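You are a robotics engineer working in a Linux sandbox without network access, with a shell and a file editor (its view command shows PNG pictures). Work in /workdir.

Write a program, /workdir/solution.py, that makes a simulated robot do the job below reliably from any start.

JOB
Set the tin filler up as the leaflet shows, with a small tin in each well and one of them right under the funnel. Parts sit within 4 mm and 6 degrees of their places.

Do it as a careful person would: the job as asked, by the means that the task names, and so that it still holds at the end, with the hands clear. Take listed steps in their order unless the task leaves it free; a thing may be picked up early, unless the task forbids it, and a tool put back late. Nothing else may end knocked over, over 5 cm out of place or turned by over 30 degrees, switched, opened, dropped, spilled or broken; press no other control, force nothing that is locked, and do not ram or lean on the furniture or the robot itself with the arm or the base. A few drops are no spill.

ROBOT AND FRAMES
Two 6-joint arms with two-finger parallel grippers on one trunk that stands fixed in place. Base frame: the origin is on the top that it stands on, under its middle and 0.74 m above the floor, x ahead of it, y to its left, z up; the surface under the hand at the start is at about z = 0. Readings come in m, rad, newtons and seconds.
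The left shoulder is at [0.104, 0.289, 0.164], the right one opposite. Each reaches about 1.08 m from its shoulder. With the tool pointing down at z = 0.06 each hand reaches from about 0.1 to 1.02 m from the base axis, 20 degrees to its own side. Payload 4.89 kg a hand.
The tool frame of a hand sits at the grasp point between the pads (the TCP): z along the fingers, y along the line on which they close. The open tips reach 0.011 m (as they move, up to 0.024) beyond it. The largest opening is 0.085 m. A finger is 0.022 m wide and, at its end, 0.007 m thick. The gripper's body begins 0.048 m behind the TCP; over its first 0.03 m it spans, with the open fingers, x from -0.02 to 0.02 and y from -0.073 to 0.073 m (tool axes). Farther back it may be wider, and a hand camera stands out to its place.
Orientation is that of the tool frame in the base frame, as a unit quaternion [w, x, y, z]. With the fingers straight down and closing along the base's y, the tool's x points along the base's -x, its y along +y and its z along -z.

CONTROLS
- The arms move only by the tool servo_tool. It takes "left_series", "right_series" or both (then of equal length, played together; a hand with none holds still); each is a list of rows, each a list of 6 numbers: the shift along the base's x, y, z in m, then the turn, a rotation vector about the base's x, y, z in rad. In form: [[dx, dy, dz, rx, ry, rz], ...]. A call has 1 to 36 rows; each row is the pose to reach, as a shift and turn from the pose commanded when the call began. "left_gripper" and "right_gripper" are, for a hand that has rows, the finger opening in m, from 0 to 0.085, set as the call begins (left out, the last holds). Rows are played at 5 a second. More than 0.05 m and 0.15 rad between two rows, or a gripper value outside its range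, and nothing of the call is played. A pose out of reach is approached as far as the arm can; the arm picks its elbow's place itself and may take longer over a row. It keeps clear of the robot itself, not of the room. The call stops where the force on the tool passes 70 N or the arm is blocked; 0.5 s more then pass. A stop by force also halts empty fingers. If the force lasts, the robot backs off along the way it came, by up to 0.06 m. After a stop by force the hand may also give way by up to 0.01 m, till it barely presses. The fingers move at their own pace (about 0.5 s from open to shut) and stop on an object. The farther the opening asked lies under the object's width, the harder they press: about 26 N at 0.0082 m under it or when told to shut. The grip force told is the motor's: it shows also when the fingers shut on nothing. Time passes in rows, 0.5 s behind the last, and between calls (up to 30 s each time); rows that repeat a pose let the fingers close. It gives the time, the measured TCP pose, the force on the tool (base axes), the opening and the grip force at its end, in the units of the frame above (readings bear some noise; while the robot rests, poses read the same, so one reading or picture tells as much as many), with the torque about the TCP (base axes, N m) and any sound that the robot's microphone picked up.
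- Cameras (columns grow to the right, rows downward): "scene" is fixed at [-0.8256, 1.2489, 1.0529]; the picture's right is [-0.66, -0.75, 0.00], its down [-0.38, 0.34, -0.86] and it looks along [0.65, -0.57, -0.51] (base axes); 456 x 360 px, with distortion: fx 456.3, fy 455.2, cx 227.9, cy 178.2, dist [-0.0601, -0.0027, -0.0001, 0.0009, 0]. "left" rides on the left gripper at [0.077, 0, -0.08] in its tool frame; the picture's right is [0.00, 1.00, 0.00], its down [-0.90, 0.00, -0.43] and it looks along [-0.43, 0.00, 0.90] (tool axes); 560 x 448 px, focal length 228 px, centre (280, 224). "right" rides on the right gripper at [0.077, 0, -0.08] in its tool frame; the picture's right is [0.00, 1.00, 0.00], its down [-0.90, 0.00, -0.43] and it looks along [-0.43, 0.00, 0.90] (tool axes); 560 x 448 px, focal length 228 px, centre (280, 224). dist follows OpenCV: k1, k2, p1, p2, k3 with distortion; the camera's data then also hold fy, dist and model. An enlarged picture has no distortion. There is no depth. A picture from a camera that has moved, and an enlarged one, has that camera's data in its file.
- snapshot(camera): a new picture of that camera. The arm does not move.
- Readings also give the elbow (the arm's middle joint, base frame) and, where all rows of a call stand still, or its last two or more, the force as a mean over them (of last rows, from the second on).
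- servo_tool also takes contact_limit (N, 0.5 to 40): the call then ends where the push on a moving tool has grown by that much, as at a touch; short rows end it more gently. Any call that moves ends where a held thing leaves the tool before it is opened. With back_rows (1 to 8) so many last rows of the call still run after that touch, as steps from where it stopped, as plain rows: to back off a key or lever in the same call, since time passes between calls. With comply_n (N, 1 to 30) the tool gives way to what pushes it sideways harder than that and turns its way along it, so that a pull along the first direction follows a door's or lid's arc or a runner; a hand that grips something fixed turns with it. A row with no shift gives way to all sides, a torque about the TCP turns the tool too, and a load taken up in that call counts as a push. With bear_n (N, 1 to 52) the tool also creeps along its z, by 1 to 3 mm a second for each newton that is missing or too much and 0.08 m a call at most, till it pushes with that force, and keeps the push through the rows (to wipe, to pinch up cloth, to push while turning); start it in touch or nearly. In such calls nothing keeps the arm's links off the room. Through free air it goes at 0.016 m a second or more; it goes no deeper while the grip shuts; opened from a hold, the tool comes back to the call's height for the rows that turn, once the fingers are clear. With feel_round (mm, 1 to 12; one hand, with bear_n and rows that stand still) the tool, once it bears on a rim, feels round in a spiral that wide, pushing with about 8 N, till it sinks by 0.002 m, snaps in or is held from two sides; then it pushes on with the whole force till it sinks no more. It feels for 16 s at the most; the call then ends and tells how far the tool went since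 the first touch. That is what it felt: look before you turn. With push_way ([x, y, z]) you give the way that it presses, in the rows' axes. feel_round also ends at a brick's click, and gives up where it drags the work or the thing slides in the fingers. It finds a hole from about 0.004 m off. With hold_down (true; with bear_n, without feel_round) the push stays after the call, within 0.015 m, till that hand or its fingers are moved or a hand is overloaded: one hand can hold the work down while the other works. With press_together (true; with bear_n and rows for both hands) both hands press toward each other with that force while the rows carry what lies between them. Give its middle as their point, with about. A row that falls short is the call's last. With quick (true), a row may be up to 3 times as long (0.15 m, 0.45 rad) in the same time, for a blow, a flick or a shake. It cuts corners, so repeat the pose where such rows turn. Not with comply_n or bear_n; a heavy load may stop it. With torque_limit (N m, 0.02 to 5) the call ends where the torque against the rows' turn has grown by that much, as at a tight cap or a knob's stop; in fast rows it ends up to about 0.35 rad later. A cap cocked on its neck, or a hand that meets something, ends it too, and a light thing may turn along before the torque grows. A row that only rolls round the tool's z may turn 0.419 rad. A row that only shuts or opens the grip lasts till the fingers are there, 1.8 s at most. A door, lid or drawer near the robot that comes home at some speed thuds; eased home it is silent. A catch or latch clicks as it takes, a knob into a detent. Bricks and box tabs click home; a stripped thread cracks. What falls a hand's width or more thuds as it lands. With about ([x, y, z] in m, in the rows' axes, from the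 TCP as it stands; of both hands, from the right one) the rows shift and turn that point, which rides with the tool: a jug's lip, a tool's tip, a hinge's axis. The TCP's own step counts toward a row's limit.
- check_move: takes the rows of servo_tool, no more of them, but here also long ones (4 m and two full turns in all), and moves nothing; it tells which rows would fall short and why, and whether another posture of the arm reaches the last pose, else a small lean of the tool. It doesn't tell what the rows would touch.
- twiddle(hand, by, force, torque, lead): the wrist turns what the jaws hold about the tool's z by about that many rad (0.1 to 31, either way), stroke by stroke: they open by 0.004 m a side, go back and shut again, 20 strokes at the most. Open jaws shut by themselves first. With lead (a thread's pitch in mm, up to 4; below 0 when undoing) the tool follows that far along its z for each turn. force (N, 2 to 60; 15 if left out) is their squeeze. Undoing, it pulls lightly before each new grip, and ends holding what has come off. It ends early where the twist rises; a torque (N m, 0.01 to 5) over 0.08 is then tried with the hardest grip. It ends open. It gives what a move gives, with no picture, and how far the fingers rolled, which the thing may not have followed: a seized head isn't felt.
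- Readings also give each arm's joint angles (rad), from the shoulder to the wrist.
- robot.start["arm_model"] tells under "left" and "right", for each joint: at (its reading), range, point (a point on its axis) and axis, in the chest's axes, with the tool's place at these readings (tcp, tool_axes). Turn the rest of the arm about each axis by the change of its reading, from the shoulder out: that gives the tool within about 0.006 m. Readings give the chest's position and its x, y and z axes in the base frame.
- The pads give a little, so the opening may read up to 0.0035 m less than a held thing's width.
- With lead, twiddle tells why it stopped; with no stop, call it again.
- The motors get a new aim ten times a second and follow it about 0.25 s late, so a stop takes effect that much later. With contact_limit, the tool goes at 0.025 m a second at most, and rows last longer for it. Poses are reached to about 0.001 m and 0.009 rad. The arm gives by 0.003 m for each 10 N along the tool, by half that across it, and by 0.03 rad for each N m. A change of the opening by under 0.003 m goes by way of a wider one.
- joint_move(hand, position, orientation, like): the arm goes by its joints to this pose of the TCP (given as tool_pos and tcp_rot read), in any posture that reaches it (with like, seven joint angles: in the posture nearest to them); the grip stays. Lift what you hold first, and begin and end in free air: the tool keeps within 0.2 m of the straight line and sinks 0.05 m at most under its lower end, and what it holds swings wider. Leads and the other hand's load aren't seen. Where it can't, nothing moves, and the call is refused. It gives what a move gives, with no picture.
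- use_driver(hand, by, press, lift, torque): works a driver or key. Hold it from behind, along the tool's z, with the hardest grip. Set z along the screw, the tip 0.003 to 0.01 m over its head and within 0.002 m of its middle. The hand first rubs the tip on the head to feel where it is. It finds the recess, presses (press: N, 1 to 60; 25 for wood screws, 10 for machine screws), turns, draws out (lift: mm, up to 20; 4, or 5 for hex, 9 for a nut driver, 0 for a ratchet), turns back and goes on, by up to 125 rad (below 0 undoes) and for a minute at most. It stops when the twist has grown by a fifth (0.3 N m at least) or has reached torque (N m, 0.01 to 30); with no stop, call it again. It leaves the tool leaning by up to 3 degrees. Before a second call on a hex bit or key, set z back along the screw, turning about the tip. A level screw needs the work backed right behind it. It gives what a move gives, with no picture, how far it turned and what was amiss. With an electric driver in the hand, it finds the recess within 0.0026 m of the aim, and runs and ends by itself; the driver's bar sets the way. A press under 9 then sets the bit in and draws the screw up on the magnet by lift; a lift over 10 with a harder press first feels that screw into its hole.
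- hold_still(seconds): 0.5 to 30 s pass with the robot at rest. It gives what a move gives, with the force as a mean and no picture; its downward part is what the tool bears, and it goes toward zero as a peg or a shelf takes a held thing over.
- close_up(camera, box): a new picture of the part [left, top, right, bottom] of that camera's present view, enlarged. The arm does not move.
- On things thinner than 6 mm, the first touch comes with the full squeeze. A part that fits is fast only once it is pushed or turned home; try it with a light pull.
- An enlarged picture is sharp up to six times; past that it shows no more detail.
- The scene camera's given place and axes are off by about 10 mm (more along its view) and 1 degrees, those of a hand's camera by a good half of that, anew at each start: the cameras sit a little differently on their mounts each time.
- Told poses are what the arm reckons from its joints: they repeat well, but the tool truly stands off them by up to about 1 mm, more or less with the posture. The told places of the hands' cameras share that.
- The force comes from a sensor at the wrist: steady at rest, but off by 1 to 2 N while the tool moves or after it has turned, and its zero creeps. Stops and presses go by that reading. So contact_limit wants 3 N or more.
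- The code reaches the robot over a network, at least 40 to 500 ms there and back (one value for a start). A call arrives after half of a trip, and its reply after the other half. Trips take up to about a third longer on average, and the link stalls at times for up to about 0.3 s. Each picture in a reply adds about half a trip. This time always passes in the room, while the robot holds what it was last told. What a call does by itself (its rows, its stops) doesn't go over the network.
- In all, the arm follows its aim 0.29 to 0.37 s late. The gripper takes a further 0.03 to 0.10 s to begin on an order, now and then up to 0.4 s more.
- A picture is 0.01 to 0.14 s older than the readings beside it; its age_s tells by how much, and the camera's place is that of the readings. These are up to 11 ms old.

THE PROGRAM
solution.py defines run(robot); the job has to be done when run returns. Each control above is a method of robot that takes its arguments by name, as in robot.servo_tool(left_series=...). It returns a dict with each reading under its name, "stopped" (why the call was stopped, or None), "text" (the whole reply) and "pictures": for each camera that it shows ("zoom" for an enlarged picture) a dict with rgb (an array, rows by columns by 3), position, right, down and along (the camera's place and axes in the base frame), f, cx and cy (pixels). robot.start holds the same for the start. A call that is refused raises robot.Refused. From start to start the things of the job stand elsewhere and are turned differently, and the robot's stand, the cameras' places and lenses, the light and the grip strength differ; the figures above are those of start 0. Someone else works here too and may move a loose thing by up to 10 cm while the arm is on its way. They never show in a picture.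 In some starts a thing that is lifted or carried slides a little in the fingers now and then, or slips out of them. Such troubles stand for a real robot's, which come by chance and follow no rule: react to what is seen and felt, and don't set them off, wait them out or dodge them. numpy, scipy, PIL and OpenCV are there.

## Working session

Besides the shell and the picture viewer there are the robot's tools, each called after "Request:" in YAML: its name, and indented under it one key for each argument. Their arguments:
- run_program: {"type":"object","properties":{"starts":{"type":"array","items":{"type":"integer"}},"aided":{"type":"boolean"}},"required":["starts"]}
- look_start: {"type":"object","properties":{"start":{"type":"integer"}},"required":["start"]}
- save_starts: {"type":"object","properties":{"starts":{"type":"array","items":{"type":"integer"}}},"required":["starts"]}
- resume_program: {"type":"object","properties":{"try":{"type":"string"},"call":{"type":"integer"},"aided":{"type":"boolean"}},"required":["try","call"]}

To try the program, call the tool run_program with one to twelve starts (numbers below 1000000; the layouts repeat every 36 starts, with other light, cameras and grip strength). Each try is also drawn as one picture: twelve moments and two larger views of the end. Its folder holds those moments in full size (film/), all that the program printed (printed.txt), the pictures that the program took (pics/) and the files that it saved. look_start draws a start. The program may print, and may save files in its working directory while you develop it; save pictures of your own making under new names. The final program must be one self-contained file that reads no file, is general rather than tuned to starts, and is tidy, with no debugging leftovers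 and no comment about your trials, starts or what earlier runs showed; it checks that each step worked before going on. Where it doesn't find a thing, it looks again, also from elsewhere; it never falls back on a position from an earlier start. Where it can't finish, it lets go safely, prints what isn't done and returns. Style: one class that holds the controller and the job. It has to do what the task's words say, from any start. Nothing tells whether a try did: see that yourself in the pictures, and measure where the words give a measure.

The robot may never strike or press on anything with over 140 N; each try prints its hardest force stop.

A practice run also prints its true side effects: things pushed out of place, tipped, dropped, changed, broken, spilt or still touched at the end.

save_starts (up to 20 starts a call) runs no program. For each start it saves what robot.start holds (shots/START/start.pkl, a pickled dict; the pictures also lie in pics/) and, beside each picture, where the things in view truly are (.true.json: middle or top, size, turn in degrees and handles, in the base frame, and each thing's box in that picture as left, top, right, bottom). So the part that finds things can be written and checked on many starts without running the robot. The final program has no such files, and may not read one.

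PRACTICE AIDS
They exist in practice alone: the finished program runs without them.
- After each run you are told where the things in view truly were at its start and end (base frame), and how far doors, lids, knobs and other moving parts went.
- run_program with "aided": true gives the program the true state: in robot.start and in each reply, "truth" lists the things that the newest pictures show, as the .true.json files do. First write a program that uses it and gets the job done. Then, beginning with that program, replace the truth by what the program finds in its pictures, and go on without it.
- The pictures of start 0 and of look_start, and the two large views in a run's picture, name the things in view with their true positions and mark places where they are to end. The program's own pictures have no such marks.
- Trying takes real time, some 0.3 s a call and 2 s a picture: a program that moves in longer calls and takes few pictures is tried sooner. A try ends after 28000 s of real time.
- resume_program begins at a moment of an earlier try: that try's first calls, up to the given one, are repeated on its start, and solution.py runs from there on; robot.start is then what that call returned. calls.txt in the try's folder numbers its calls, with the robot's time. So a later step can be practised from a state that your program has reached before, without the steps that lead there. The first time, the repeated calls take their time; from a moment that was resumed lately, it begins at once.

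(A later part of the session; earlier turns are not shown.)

```bash
cd /workdir && ls runs | tail -20 && for r in runs/015_start*; do echo "== $r"; ./tr.sh $(basename $r) | cut -c1-220; done; cat tr.sh
```

```text
010_start1
010_start10
010_start2
010_start3
010_start4
011_start11
011_start13
011_start14
011_start4
011_start5
011_start9
012_start4
013_start4
014_start4
015_start11
015_start16
015_start17
015_start18
015_start19
015_start21
== runs/015_start11
[112 246s c114] lose raised Setback('a tin has been moved')
[284 698s c228] lose raised Setback('a turntable has been moved')
== runs/015_start16
== runs/015_start17
== runs/015_start18
[117 222s c112] carry raised Setback('a tin does not go into its place')
== runs/015_start19
[58 125s c101] lose raised Setback('a turntable slipped out of the fingers')
[210 481s c152] travel raised Setback('the right arm fell short: None')
[211 482s c153] travel raised Setback('the right arm fell short: None')
[312 748s c233] lose raised Setback('a funnel slipped out of the fingers')
== runs/015_start21
[52 110s c97] lose raised Setback('a turntable has been moved')
#!/bin/bash
# tr.sh RUN from to [width] : trace lines by call number ; tr.sh RUN : the setbacks
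f=$(ls -d /workdir/runs/$1)/trace.txt
if [ -z "$2" ]; then grep -E 'raised|Trace|Error' $f | awk '{k=$1; if(k!=p) print; p=k}' | cut -c1-140; else
awk -F'[][ ]' -v a=$2 -v b=$3 '$2>=a && $2<=b' $f | grep -v -E '   ~|register' | sed -e 's/stopped in row \([0-9]*\) ([a-z]* hand): /STOP\1 /; s/the force on the tool changed by as much as was asked.*/touch/; s/; the commanded.*//; s/ c[0-9]*\]/]/; s/  */ /g; s/\[ /[/g; s/.t_limit.: /L/; s/.gripper.: /G/' | cut -c1-${4:-200}; fi
```

```bash
cd /workdir && wc -l src/*.py && cat src/h_job.py
```

```text
  215 src/a_arm.py
   81 src/b_shape.py
  106 src/c_parts.py
  194 src/d_vision.py
  193 src/e_search.py
  300 src/f_control.py
  213 src/g_look.py
  325 src/h_job.py
 1627 total

    # ------------------------------------------------------------ planning

    def loose(self):
        return [thing for thing in self.things if thing.kind in SEATS and not self.seated(thing)]

    def obstructed(self, form, frame, others, lowest):
        """Whether one of the others is in the way of a shape that goes straight up from a little above a pose."""
        skin = apply(frame, form.skin)
        near = [other for other in others if np.linalg.norm((middle_of(other) - apply(frame, form.middle))[:2])
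                < form.radius + other.form.radius]
        if not near:
            return False
        swept = skin + np.arange(lowest, 0.1, 0.004)[:, None, None] * UP
        tree = cKDTree(np.concatenate([*map(skin_of, near)]), balanced_tree=False)
        return tree.query(swept, distance_upper_bound=0.002)[0].min() < 0.002

    def column(self, hand, tool):
        """The arm's postures at a pose and on the ways to and from it."""
        joints = arm_joints(hand, [shifted(start, UP * rise) for start in (tool, tool @ BACK) for rise in (0, 0.06, 0.12)])
        return joints[~np.isnan(joints).any(1)]

    def grip_costs(self, hand, tools, width, around, leeway):
        """How awkward each of these poses is: the open hand comes along its fingers, the loaded one from above."""
        room = np.full(len(tools), np.inf)
        fine = np.flatnonzero((tools[:, 2, 2] < 0.05) & (np.abs(tools[:, 2, 1]) < 0.55))
        stages = [(opening_for(width, leeway), back, 0) for back in (0, 0.2, 0.5, 1)]
        stages += [(opening_for(width, leeway), 1, rise) for rise in (0.02, 0.05, 0.08, 0.12)]
        stages += [(width, 0, rise) for rise in (0, 0.015, 0.04, 0.07, 0.11, 0.15)]
        for opening, back, rise in stages:
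            moved = [shifted(tool @ pose(back * BACK[:3, 3]), UP * rise) for tool in tools[fine]]
            here = self.slack_at(hand, moved, hand_balls(opening), around, True)
            room[fine] = np.minimum(room[fine], here if back or rise else 0.05)
            fine = fine[here >= -leeway]
        joints, costs = arm_joints(hand, tools[fine]), np.full(len(tools), np.inf)
        strain = np.maximum(0.35 - np.minimum(joints - JOINT_LOW, JOINT_HIGH - joints), 0).sum(1)
        costs[fine] = (500 * np.maximum(0.006 - room[fine], 0) + 4 * strain + 3 * np.abs(tools[fine, 2, 1])
                       + np.maximum(2 - joints[:, 2], 0))
        return costs

    def plan(self, thing, goals, leeway=0.0, leave_out=()):
        """The hand, the grip and the tool poses that best take a thing to one of the goals, or None."""
        others = without(self.loose(), thing, *leave_out)
        goals = [goal for goal in goals if not self.obstructed(thing.form, goal, others, 0)]
        if not goals or not leeway and self.obstructed(thing.form, thing.pose, others, 0.012):
            return None
        step = 180 if thing.kind == "bridge" else 15
        angles = np.arange(0, 360, step)
        allowed = np.tile((angles[:, None] - angles) % SYMMETRY.get(thing.kind, step) == 0, len(goals))
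        around = {hand: self.surroundings(hand, [thing, *leave_out], other_arm=False) for hand in HANDS}
        best = None
        for (rank, (grip, width)), hand in itertools.product(enumerate(grips_of(thing.kind)), HANDS):
            takes = thing.pose @ spins(step) @ grip
            if best and 0.3 * rank >= best.cost:
                break
            failures = [sum(old.hand == hand and apart(take, old.take, 0.01, 0.2) < 1 for old in self.mishaps) for take in takes]
            take_costs = (0.3 * rank + np.take([0, 1, np.inf], failures, mode="clip")
                          + self.grip_costs(hand, takes, width, around[hand], leeway))
            if take_costs.min() >= (best.cost if best else np.inf):
                continue
            puts = (np.array(goals)[:, None] @ spins(step) @ grip).reshape(-1, 4, 4)
            effort = cdist(*(np.nan_to_num(arm_joints(hand, tools)) for tools in (takes, puts)), "cityblock")
            total = take_costs[:, None] + self.grip_costs(hand, puts, width, around[hand], leeway) + 0.2 * effort
            total[~allowed] = np.inf
            loaded = np.r_[hand_balls(OPEN), load_balls(thing.form, inverse(grip))]
            while total.min() < (best.cost if best else np.inf):
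                take, put = np.unravel_index(total.argmin(), total.shape)
                if not self.parkings(hand, self.column(hand, takes[take]), loaded):
                    total[take] = np.inf
                elif not self.parkings(hand, self.column(hand, puts[put]), loaded):
                    total[:, put] = np.inf
                else:
                    best = Record(cost=total[take, put], hand=hand, thing=thing, width=width, take=takes[take], put=puts[put],
                                  opening=opening_for(width, leeway), goal=goals[put // len(angles)], loaded=loaded)
        return best

    def spare_places(self, thing):
        """Where a thing can wait for a new grip: a list of upright poses, and a list of lying ones."""
        if any(sits_in(thing, holder) for holder in self.holders(thing.kind)):
            return []
        upright, lying = ([shifted(frame, spot) for spot in self.clearing for frame in resting_poses(thing.kind, tilts, 0)[::3]
                           if frame[0, 2] < 0.1] for tilts in ([0], LYING.get(thing.kind, [])))
        return [self.holders(thing.kind) or upright, lying]

    def hemmed_in(self):
        """The loose parts that would be hard to get at once the posts and the bridge stand."""
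        gantry = apply(self.seats("bridge")[0], FORMS["bridge"].skin[::5])
        return [thing for thing in self.loose() if thing.kind in ("funnel", "plunger") and self.spare_places(thing)
                and cdist(gantry[:, :2], skin_of(thing)[:, :2]).min() < 0.05]

    def next_move(self, thing, seats):
        """A plan that seats a thing, or else one that moves a neighbour or the thing itself to a spare place."""
        for other, leeway in itertools.product(self.hemmed_in() if thing.kind == "post" else [], LEEWAYS):
            aside = self.plan(other, self.holders(other.kind), leeway)
            if aside:
                return aside
        spots = np.array([middle_of(thing), *(seat[:3, 3] for seat in seats)])[:, :2]
        near = [other for other in without(self.loose(), thing) if self.spare_places(other)
                and cdist(spots, skin_of(other)[:, :2]).min() < thing.form.radius + 0.06]
        groups = [[], *([other] for other in near), *[near] * (len(near) > 1)]
        for leeway, goals, group in itertools.product(LEEWAYS, [seats, *self.spare_places(thing)], groups):
            plan = self.plan(thing, goals, leeway, group)
            if plan and not group:
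                return plan
            for other in group if plan else []:
                for spares in self.spare_places(other):
                    aside = self.plan(other, spares, leeway)
                    if aside:
                        return aside
        raise Setback(f"no grip takes a {thing.kind} to its place")

    # ------------------------------------------------------------ picking and placing

    def grasp(self, plan):
        """Closes in on a thing, checking at each stage that it is still there, and grips it."""
        hand, thing = plan.hand, plan.thing
        self.make_way(hand, self.column(hand, plan.take), plan.loaded)
        self.travel(hand, self.above(hand, plan.take @ BACK))
        for stage in (BACK, pose(), pose()):
            view = self.look(hand, middle_of(thing), thing.form.radius + 0.015)
            shift = (self.expect(thing, [view], freedom([0.004, 0.004, 0], 0)) - thing.pose)[:3, 3]
            ray = unit(middle_of(thing) - view.camera[:3, 3])
            shift = (shift - ray * (ray @ shift)) * (1 - UP)  # one view tells little about the distance
            plan.take = shifted(plan.take, shift)
            self.relocate(thing, shifted(thing.pose, shift))
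            if not self.glide(hand, plan.take @ stage, limit=7, opening=plan.opening):
                raise Setback(f"the fingers met something beside a {thing.kind}")
        self.set_fingers(hand, plan.width - 0.009)
        if not -0.005 < self.width(hand) - plan.width < 0.003:
            self.set_fingers(hand, plan.opening)
            raise Setback(f"the fingers did not close on a {thing.kind}")
        self.held[hand] = Record(thing=thing, width=plan.width, opening=plan.opening, source=self.tool(hand),
                                 grip=inverse(self.tool(hand)) @ thing.pose)

    def rise(self, hand):
        """Draws a hand up to where it can travel; an empty one goes back along its fingers first."""
        tool, around = self.tool(hand), self.surroundings(hand, other_arm=False)
        if self.slack_at(hand, [tool], self.carried(hand), around)[0] < -0.004:
            here, behind = self.slack_at(hand, [tool, tool @ BACK], hand_balls(self.width(hand)), around, True)
            if not self.held[hand] and behind > min(here, 0) - 0.006:
                self.glide(hand, tool @ BACK)
            if not self.glide(hand, self.above(hand, self.tool(hand)), 18):
                raise Setback(f"the {hand} hand is caught on something")

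    def watch(self, hand, helper, goal):
        """Measures how the held thing lies in the fingers, by both hands' cameras, tied to what stands at its goal."""
        hold, tool = self.held[hand], self.tool(hand)
        form, ends = hold.thing.form, np.array([middle_of(hold.thing), apply(goal, hold.thing.form.middle)])
        radius = form.radius + np.linalg.norm(ends[0] - ends[1]) / 2 + 0.025
        views = [self.look(each, ends.mean(0), radius) for each in (hand, helper) if each]
        self.register(views)
        masks = [explained(view, self.standing()) for view in views]
        free = freedom([0.003, 0.001, 0.003], [0.0, 0.08, 0.04 * (not form.round)], tool[:3, :3])
        pads, best = tool @ pose(0.012 * UP), (0.0, None)
        slides = [0] + [-far * up for far in (0.008, 0.016, 0.024, 0.032, 0.04) for up in (UP, tool[:3, :3] @ hold.source[2, :3])]
        for pivoted, slide in itertools.product((0, 0.15, -0.15, 0.3, -0.3, 0.5, -0.5), slides):
            guess = pads @ pose(axes=turn(EY * pivoted)) @ inverse(pads) @ shifted(hold.thing.pose, slide)
            result = fit(views, form, guess, free, (0.008, 0.003, 0.0012), self.standing(), pads[:3, 3])
            best = max(best, (support(views, masks, hold.thing.kind, result), result.pose), key=lambda entry: entry[0])
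            if best[0] > 0.27:
                break
        if best[0] < 0.12:
            raise Setback(f"a {hold.thing.kind} lies askew in the fingers")
        hold.thing.pose, hold.grip = best[1], inverse(tool) @ best[1]

    def home_pose(self, plan, rise=0.0):
        """The tool's pose that has the held thing at its goal, or this much above it."""
        return shifted(seated_pose(plan.thing, plan.goal), UP * rise) @ inverse(self.held[plan.hand].grip)

    def bring(self, plan):
        """Takes the held thing high over its goal, and the other hand to where it can watch. Tells that hand, or None."""
        hand, thing = plan.hand, plan.thing
        self.rise(hand)
        self.make_way(hand, self.column(hand, plan.put), self.carried(hand))
        self.travel(hand, self.above(hand, shifted(plan.put, UP * (DEPTH[thing.kind] / 1000 + 0.01))))
        return self.go_and_see([OTHER[hand]], make_thing(thing.kind, shifted(plan.goal, UP * 0.025)),
                               [apply(plan.put, CAMERA_MOUNT[:3, 3])], self.column(hand, plan.put))

    def replan(self, plan):
        """Chooses the hand's last pose anew for a thing that has moved in the fingers."""
        hand, grip = plan.hand, self.held[plan.hand].grip
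        puts = self.home_pose(plan) @ grip @ spins(SYMMETRY.get(plan.thing.kind, 15)) @ inverse(grip)
        costs = self.grip_costs(hand, puts, plan.width, self.surroundings(hand, other_arm=False), LEEWAYS[-1])
        costs += [apart(put, plan.put, 1, 1) for put in puts]
        if costs.min() == np.inf:
            raise Setback(f"a {plan.thing.kind} lies askew in the fingers")
        plan.put = puts[costs.argmin()]

    def line_up(self, plan, helper, hover):
        """Steers the held thing by sight till it hangs just over its goal. Tells the hand that watches."""
        hand = plan.hand
        for _ in range(6):
            self.watch(hand, helper, plan.goal)
            if apart(self.tool(hand), self.home_pose(plan, hover), 0.002, 0.03) < 1:
                return helper
            if apart(plan.put, self.home_pose(plan), 0.015, 0.12) > 1:
                self.replan(plan)
                helper = self.bring(plan)
                continue
            level = self.home_pose(plan, max((self.tool(hand) - self.home_pose(plan))[2, 3], hover))
            if apart(self.tool(hand), level, 0.004, 0.04) > 1:
                self.glide(hand, level)
            self.glide(hand, self.home_pose(plan, hover))
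        raise Setback(f"a {plan.thing.kind} does not line up with its place")

    def carry(self, plan):
        """Takes the held thing to its goal and lowers it by touch till it is home. Tells the hand that watches."""
        hand, hover = plan.hand, ENTRY[plan.thing.kind] / 1000 + 0.006
        helper = self.bring(plan)
        for attempt in range(4):
            helper = self.line_up(plan, helper, hover)
            bottom = shifted(self.home_pose(plan), 0.0015 * (attempt > 1) * heading(self.random.uniform(0, 2 * np.pi)))
            self.glide(hand, shifted(bottom, (hover - 0.003) * UP))
            for limit, tolerance in ((5, 0.0015), (14, 0.0035)):
                self.glide(hand, shifted(bottom, -0.002 * UP), limit)
                short = self.tool(hand)[2, 3] - bottom[2, 3]
                if short < tolerance:
                    return helper
            self.glide(hand, shifted(self.tool(hand), UP * (hover - short)), 25)
        raise Setback(f"a {plan.thing.kind} does not go into its place")

    def let_go(self, hand):
        hold, self.held[hand] = self.held[hand], None
        self.set_fingers(hand, hold.opening - 0.001)
        self.rise(hand)

    def put_back(self, hand):
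        """Lowers a held thing till it rests, if possible where it came from, and lets go."""
        hold = self.held[hand]
        if apart(self.tool(hand), shifted(hold.source, UP * (self.tool(hand) - hold.source)[2, 3]), 0.01, 0.1) > 1:
            self.glide(hand, self.above(hand, self.tool(hand)), 18)
            self.try_travel(hand, self.above(hand, hold.source))
        self.glide(hand, shifted(self.tool(hand), -UP * (skin_of(hold.thing)[:, 2].min() + 0.002)), 4)
        self.let_go(hand)

    def move(self, plan):
        """Carries a plan out, and checks where the thing has come to rest."""
        thing, helper = plan.thing, None
        self.grasp(plan)
        if thing.kind == "turntable" and apart(thing.pose, plan.goal, 0.004, np.inf) < 1:
            self.glide(plan.hand, seated_pose(thing, plan.goal) @ inverse(self.held[plan.hand].grip))
        else:
            if thing.kind == "turntable" and not self.clearing:
                self.clearing = [thing.pose[:3, 3] + [x, y, 0] for x, y in ((-0.04, 0), (0.02, 0.04), (0.02, -0.04))]
            helper = self.carry(plan)
        self.let_go(plan.hand)
        views = [self.look(each, middle_of(thing), thing.form.radius + 0.035) for each in (plan.hand, helper) if each]
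        self.register(views, [thing])
        if not helper or not self.remeasure(thing, views) or not sits_in(thing, plan.goal):
            self.inspect(thing)

    # ------------------------------------------------------------ the job

    def do_step(self, kind):
        """Brings one more part of this kind into its place, or nearer to it."""
        base = self.kit("base")[0]
        waiting = sorted((thing for thing in self.loose() if thing.kind == kind),
                         key=lambda thing: np.linalg.norm(middle_of(thing) - base.pose[:3, 3]))
        thing = waiting[self.setbacks // 2 % len(waiting)]
        self.inspect(thing)
        if not self.seated(thing):
            seats = [seat for seat in self.seats(kind) if not any(sits_in(other, seat) for other in self.kit(kind))]
            plan = self.next_move(thing, seats)
            if plan.thing is not thing:
                self.inspect(plan.thing)
                plan = self.next_move(thing, seats)
            self.mishaps.append(plan)
            self.move(plan)
            if sits_in(plan.thing, plan.goal):
                self.mishaps.pop()

    def recover(self):
        """Brings both hands, empty, into free air and the arms into their usual posture."""
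        for hand in HANDS:
            if self.held[hand]:
                self.put_back(hand)
            joints = self.joints(hand)
            if wrist_lead(joints) < 0.02 or (joints < JOINT_LOW - 0.2).any() or (joints > JOINT_HIGH + 0.2).any():
                self.unwind(hand)
            self.rise(hand)

    def finish(self):
        """Lets go of whatever is held and folds both arms away."""
        for _ in range(3):
            try:
                self.recover()
                for hand in HANDS:
                    self.make_way(hand, [self.joints(hand)], self.carried(hand), True)
                return
            except Setback as setback:
                print("Setback:", setback)

    def work(self):
        """Follows the leaflet; the work so far is reviewed after each setback, before the bridge and at the end."""
        reviewed, progress = True, 0
        for _ in range(60):
            left = self.steps_left()
            absent = [kind for kind in SEATS if self.missing(kind) and (kind == left[0] or not self.setbacks)]
            if reviewed and not left or self.setbacks > 7:
                break
            try:
                self.recover()
                if self.missing("base"):
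                    self.take_stock()
                elif absent:
                    self.find(absent[0])
                elif not reviewed:
                    self.review()
                    reviewed = True
                else:
                    self.do_step(left[0])
                    reviewed = self.steps_left()[:1] not in ([], ["bridge"])
            except Setback as setback:
                print("Setback:", setback)
                self.setbacks += 1
                reviewed = False
            if sum(map(self.seated, self.things)) > progress:
                progress, self.setbacks = progress + 1, 0
        self.finish()
        left = self.steps_left()
        print("Not in place: " + ", ".join(left) if left else "The tin filler is set up." + " It is not checked." * (not reviewed))


def run(robot):
    TinFiller(robot).work()
```

```bash
cd /workdir && cat src/f_control.py
```

```text
# ---------------------------------------------------------------- the controller and the job

ROOM_LOW, ROOM_HIGH = np.array([-0.48, -0.95]), np.array([0.7, 0.92])
PARKED = [np.array([pan, -0.55, 1.35, 0.8, np.pi / 2, 0.0]) for pan in (0.0, 0.5, -0.5, 1.0, -0.9, 1.5, -1.3, -1.65)]
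PATCHES = [np.array([x, y, 0.02]) for x in (0.15, 0.42) for y in (-0.28, 0.04, 0.36)]
STATIONS = [(0.41, 0.36, 0.0), (0.4, 0.26, 2.6), (0.28, 0.04, 1.57), (0.26, -0.24, -1.3)]
# Slopes (degrees) and distances from which a hand may look at something.
VIEW_RANGES = [(25, 0.26), (25, 0.36), (42, 0.24), (42, 0.34), (60, 0.23), (60, 0.36), (78, 0.4)]
LIKELY, SURE = 0.16, 0.22
# How much of the safety margins may be given up, step by step, where a part is hard to get at.
LEEWAYS = (0.0, 0.002, 0.004)
BACK = pose(-0.04 * UP)  # from a grip to where the open fingers are clear of the part
SLIDE = 0.025  # room under a carried part, should it slide in the fingers


def opening_for(width, leeway):
    return min(width + 0.012 - 1.5 * leeway, OPEN)


class Setback(Exception):
    """A step did not work and may be tried again."""


class TinFiller:
    def __init__(self, robot):
        self.robot = robot
        self.now = robot.start
        self.fixes = {hand: np.zeros(9) for hand in HANDS}
        self.held = {hand: None for hand in HANDS}
        self.aims = {hand: self.tool(hand) for hand in HANDS}
        self.things = []
        self.lost = []
        self.mishaps = []
        self.clearing = []
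        self.surveyed = False
        self.setbacks = 0
        self.random = np.random.default_rng(1)

    # ------------------------------------------------------------ readings

    def tool(self, hand):
        axes = Rotation.from_quat(np.roll(self.now[hand + "_tcp_rot"], -1)).as_matrix()
        return pose(self.now[hand + "_tool_pos"] + self.fixes[hand][6:], axes)

    def joints(self, hand):
        """Joint angles that match the told tool pose, or the told ones in a posture of another sort."""
        exact, told = arm_joints(hand, self.tool(hand))[0], np.delete(self.now[hand + "_joint angles"], 2)
        return exact if np.abs(exact - told).max() < 0.2 else told

    def width(self, hand):
        return float(np.clip(self.now[hand + "_width"], 0, OPEN))

    def carried(self, hand):
        """Balls in the tool frame that cover the hand and what it holds."""
        hold = self.held[hand]
        return np.r_[hand_balls(hold.width), load_balls(hold.thing.form, hold.grip)] if hold else hand_balls(OPEN)

    def robot_balls(self, hand):
        centres, radii, _ = arm_balls(hand, self.joints(hand), hand_balls(self.width(hand)))
        return np.c_[centres[0], radii]

    # ------------------------------------------------------------ what is known of the kit

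    def kit(self, kind):
        return [thing for thing in self.things if thing.kind == kind]

    def missing(self, kind):
        return len(SEATS.get(kind, [None])) - len(self.kit(kind))

    def seats(self, kind):
        bearers = self.kit("turntable" if kind == "tin" else "base")
        return [bearer.pose @ pose(np.divide(place, 1000)) for bearer in bearers for place in SEATS.get(kind, [])]

    def holders(self, kind):
        return [tray.pose @ pose(np.divide(place, 1000)) for tray in self.kit("grey tray") for place in HOLDERS.get(kind, [])]

    def seated(self, thing):
        return any(sits_in(thing, seat) for seat in self.seats(thing.kind))

    def standing(self):
        """The things that are not in a hand."""
        return without(self.things, *(hold.thing for hold in self.held.values() if hold))

    def relocate(self, thing, frame):
        """Notes a thing's new pose; what is seated on it goes along."""
        riders = {"base": self.things, "turntable": self.kit("tin")}.get(thing.kind, [])
        motion = frame @ inverse(thing.pose)
        for each in [*filter(self.seated, riders)]:
            each.pose = motion @ each.pose
        thing.pose = frame

    def lose(self, thing, how):
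        self.things = without(self.things, thing)
        self.lost.append(thing)
        raise Setback(f"a {thing.kind} {how}")

    def steps_left(self):
        return [kind for kind in SEATS if sum(map(self.seated, self.kit(kind))) < len(SEATS[kind])]

    # ------------------------------------------------------------ keeping clear

    def surroundings(self, hand, leave_out=(), other_arm=True):
        """What an arm has to keep clear of: points on the things, links of the robot and a least height."""
        points = [[-UP], *map(skin_of, without(self.standing(), *leave_out))]
        if self.missing("leaflet"):
            points += [apply(pose([0.485, y, 0], LEAFLET_SLOPE), FORMS["leaflet"].skin[::5]) for y in (-0.33, 0)]
        other = OTHER[hand]
        links = wide_links(other, self.joints(other))
        wrist = apply(self.tool(other), [[0, 0.04, -0.06], [0, -0.04, -0.06], [0.08, 0, -0.1], [-0.03, 0, -0.1],
                                         [0, 0.04, -0.005], [0, -0.04, -0.005]])
        links = links + [(a, b, 0.04) for a, b in wrist.reshape(3, 2, 3)] if other_arm else links[:2]
        if self.held[other]:
            points.append(skin_of(self.held[other].thing))
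        return Record(tree=cKDTree(np.concatenate(points), balanced_tree=False), links=links + MAST,
                      floor=0.07 if self.held[hand] and not any(map(self.missing, SEATS)) else 0.125)

    def slack(self, hand, joints, carried, around, close=False):
        """For each row of joint angles, the least room beyond the safety margins (below 0: too near)."""
        centres, radii, owners = arm_balls(hand, joints, carried)
        margins = np.where(owners <= 3, 0.003, 0.012)
        if close:
            margins = np.where(owners < 9, margins, np.where(radii < 0.0055, 0.0, np.where(radii < 0.01, 0.002, 0.005)))
        gaps = np.full(centres.shape[:2], 0.05)
        groups = [(radii < 0.02, 0), ((radii >= 0.02) & (owners >= 2), 0)]
        for group, sag in groups + [(radii < 0.01, SLIDE)] * bool(self.held[hand] and not close):
            low = group & (centres[..., 2] - radii < 0.3)
            nearest = around.tree.query(centres[low] - sag * UP, distance_upper_bound=radii[group].max() + 0.02)[0]
            gaps[low] = np.minimum(gaps[low], nearest - np.broadcast_to(radii + margins, low.shape)[low])
        floor = np.where(owners <= 3, -1, margins + 0.001 if close else around.floor)
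        gaps = np.minimum(gaps, centres[..., 2] - radii - floor)
        gaps = np.minimum(gaps, np.minimum(centres[..., :2] - ROOM_LOW, ROOM_HIGH - centres[..., :2]).min(2) - radii)
        least = np.minimum(gaps.min(1), np.minimum(wrist_lead(joints) - 0.13, 0.05))
        coarse = (owners >= 2) & ((radii > 0.0085) | (np.arange(len(radii)) % 3 == 0))
        for links, movers, margin in ((around.links, coarse, 0.02), (wide_links(hand, joints)[:6], coarse & (owners >= 8), 0.027)):
            for link in links:
                gap = link_gap(centres[:, movers], (radii + BERTH[owners])[movers], link)
                least = np.minimum(least, gap - margin + 0.01 * close)
        return least

    def slack_at(self, hand, tools, carried, around, close=False):
        """The slack at each tool pose; -1 where it is out of reach."""
        joints = arm_joints(hand, tools)
        reached, least = ~np.isnan(joints).any(1), np.full(len(joints), -1.0)
        if reached.any():
            least[reached] = self.slack(hand, joints[reached], carried, around, close)
        return least

    def route(self, hand, goal):
        """Joint angles along a clear way to the goal, or None."""
        start, carried, around = self.joints(hand), self.carried(hand), self.surroundings(hand)
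        ends = self.slack(hand, [start, goal], carried, around)

        def leg(a, b):
            return np.linspace(a, b, int(np.abs((b - a) * [1, 1, 0.8, 0.5, 0.5, 0.25]).sum() / 0.03) + 2)

        def clear(a, b):
            rows = leg(a, b)
            near_end = [np.minimum(0, least - 0.002 + 0.02 * np.abs(rows - end).sum(1))
                        for end, least in zip((start, goal), ends)]
            wanted = np.minimum(*near_end)
            return all((self.slack(hand, rows[pick], carried, around) >= wanted[pick]).all()
                       for pick in (slice(None, None, 6), slice(None)))

        def straightened(stops):
            last = next(index for index in range(len(stops) - 1, 0, -1) if index == 1 or clear(stops[0], stops[index]))
            return np.r_[leg(stops[0], stops[last]), straightened(stops[last:]) if stops[last + 1:] else [goal]]

        def offshoots():
            """Stops for two trees of ways, from the start and from the goal: first above both, then at random."""
            yield 0, trees[0][0], start
            for height, side in itertools.product((0.14, 0.18, 0.23, 0.3, 0.38, 0.46), (0, 1)):
                tool = arm_chain(hand, trees[side][0][0])[0][0]
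                if height > tool[2, 3]:
                    yield side, trees[side][0], arm_joints(hand, shifted(tool, UP * (height - tool[2, 3])))[0]
            for side in (0, 1) * 250:
                way, across = (tree[self.random.integers(len(tree))] for tree in (trees[side], trees[1 - side]))
                stop = way[-1] + (across[-1] - way[-1]) * self.random.random(6) + 0.5 * self.random.normal(size=6)
                yield side, way, np.clip(way[-1] + (stop - way[-1]) * self.random.uniform(0.15, 1), JOINT_LOW, JOINT_HIGH)

        trees = [[start]], [[goal]]
        for side, way, stop in offshoots():
            if not np.isnan(stop).any() and clear(way[-1], stop):
                trees[side].append(way + [stop])
                for rest in sorted(trees[1 - side], key=lambda rest: len(leg(stop, rest[-1])) - 10 * min(len(rest), 2))[:3]:
                    if clear(stop, rest[-1]):
                        return straightened((way + [stop] + rest[::-1])[::1 - 2 * side])
        return None

    def arm_gaps(self, hand, joints, carried, other_joints):
        """For each posture of the other arm, its least distance from this arm in any of these postures."""
        centres, radii, owners = arm_balls(hand, joints, carried)
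        others, other_radii, other_owners = arm_balls(OTHER[hand], other_joints, self.carried(OTHER[hand]))
        radii, other_radii = radii + BERTH[owners], other_radii + BERTH[other_owners]
        centres, radii = centres[:, owners >= 2].reshape(-1, 3), np.tile(radii[owners >= 2], len(centres))
        return np.array([(cdist(other, centres) - radii - other_radii[:, None]).min() for other in others])

    def parkings(self, hand, joints, carried):
        """Folded postures of the other arm that leave room for these postures, the best first."""
        other = OTHER[hand]
        around, bare, now = self.surroundings(other, other_arm=False), self.carried(other), self.joints(other)
        found = []
        for parked, gap in zip(PARKED, self.arm_gaps(hand, joints, carried, PARKED)):
            sweep = np.linspace(np.r_[now[0], parked[1:]], parked, 24)[1:]
            if gap > 0.01 and self.slack(other, sweep, bare, around).min() >= 0:
                found.append((0.01 * abs(parked[0] - now[0]) - min(gap, 0.08), parked))
        return [parked for _, parked in sorted(found, key=lambda entry: entry[0])]

    def make_way(self, hand, joints, carried, always=False):
        """Folds the other arm away if it is near these postures."""
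        other = OTHER[hand]
        gap = self.arm_gaps(hand, joints, carried, self.joints(other))[0]
        if (always or gap < 0.035) and not self.held[other]:
            for parked in self.parkings(hand, joints, carried):
                way = self.route(other, parked)
                if way is not None:
                    return self.follow(other, way)
        if gap < 0.01:
            raise Setback(f"the {other} arm cannot make way")

    def above(self, hand, tool):
        """The lowest pose straight above this one from which the hand can travel."""
        tools = [shifted(tool, UP * rise) for rise in np.arange(0.01, 0.22, 0.01)]
        room = self.slack_at(hand, tools, self.carried(hand), self.surroundings(hand, other_arm=False))
        return tools[np.argmax(room >= min(room.max() - 0.001, 0.002))]

    # ------------------------------------------------------------ moving

    def servo(self, hand, rows, opening=None, **options):
        """Plays rows of shifts and turns; notices if a held thing is gone. Tells why it stopped early."""
        if opening is not None:
            options[hand + "_gripper"] = float(np.clip(opening, 0, OPEN))
        try:
            self.now = self.robot.servo_tool(**{hand + "_series": np.asarray(rows).tolist()}, **options)
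        except self.robot.Refused as refusal:
            raise Setback(f"a move was refused: {refusal}") from None
        aim, tool = stepped(self.aims[hand], rows[-1]), self.tool(hand)
        kept = not self.now["stopped"] and apart(aim, tool, 0.002, 0.02) < 1
        self.aims[hand] = stepped(aim, 0.25 * difference(aim, tool)) if kept else tool
        for holder, hold in self.held.items():
            if hold:
                self.relocate(hold.thing, self.tool(holder) @ hold.grip)
                if self.width(holder) < max(hold.width - 0.007, 0.0015):
                    self.held[holder] = None
                    self.lose(hold.thing, "slipped out of the fingers")
        return self.now["stopped"]

    def follow(self, hand, way):
        """Takes the arm along closely spaced joint angles, starting and ending softly."""
        tools, pace = list(arm_chain(hand, way)[0]), 0.7 if self.held[hand] else 1.0
        while tools:
            start, rows, lengths = self.aims[hand], [np.zeros(6)], [0.0]
            while tools and lengths[-1] < 28 and np.linalg.norm(rows[-1][3:]) < 2.7:
                rows.append(difference(start, tools.pop(0)))
                move = rows[-1] - rows[-2]
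                lengths.append(lengths[-1] + max(np.linalg.norm(move[:3]) / 0.045, np.linalg.norm(move[3:]) / 0.14) / pace)
            count = int(lengths[-1]) + 3
            speeds = np.minimum(np.minimum(np.arange(count) + 1, count - np.arange(count)), 3)
            marks = np.cumsum(speeds) / speeds.sum() * lengths[-1]
            eased = np.transpose([np.interp(marks, lengths, column) for column in np.transpose(rows)])
            stopped = self.servo(hand, eased, None if self.held[hand] else OPEN)
            if stopped or apart(self.tool(hand), stepped(start, rows[-1]), 0.015, 0.08) > 1:
                raise Setback(f"the {hand} arm fell short: {stopped}")

    def travel(self, hand, tool):
        """Takes the tool to a pose through free air."""
        goal = arm_joints(hand, tool)[0]
        if np.isnan(goal).any():
            raise Setback(f"a pose is out of the {hand} arm's reach")
        for insist in (False, True):
            self.make_way(hand, [goal], self.carried(hand), insist)
            way = self.route(hand, goal)
            if way is not None:
                return self.follow(hand, way)
        raise Setback(f"the {hand} arm finds no clear way")

    def unwind(self, hand):
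        """Takes an arm that has left its usual posture back to the folded one."""
        parked = arm_chain(hand, PARKED[0])[0][0]
        self.glide(hand, shifted(self.tool(hand), UP * max(0.3 - self.tool(hand)[2, 3], 0)))
        try:
            self.now = self.robot.joint_move(
                hand=hand, position=parked[:3, 3].tolist(), like=np.insert(PARKED[0], 2, 0).tolist(),
                orientation=np.roll(Rotation.from_matrix(parked[:3, :3]).as_quat(), 1).tolist())
        except self.robot.Refused as refusal:
            raise Setback(f"a move was refused: {refusal}") from None
        self.aims[hand] = self.tool(hand)

    def glide(self, hand, goal, limit=10, **options):
        """Moves the tool slowly and straight to a pose, stopping at a touch. Tells whether nothing stopped it."""
        count = min(int(apart(self.aims[hand], goal, 0.005, 0.05)) + 1, 36)
        rows = np.linspace(0, difference(self.aims[hand], goal), count + 1)[1:]
        touched = self.servo(hand, rows, contact_limit=limit, **options)
        if not touched and apart(self.tool(hand), goal, 0.008, 0.05) > 1:
            raise Setback(f"the {hand} arm fell short")
        return not touched

    def set_fingers(self, hand, opening):
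        self.servo(hand, np.zeros((3, 6)), opening)
```

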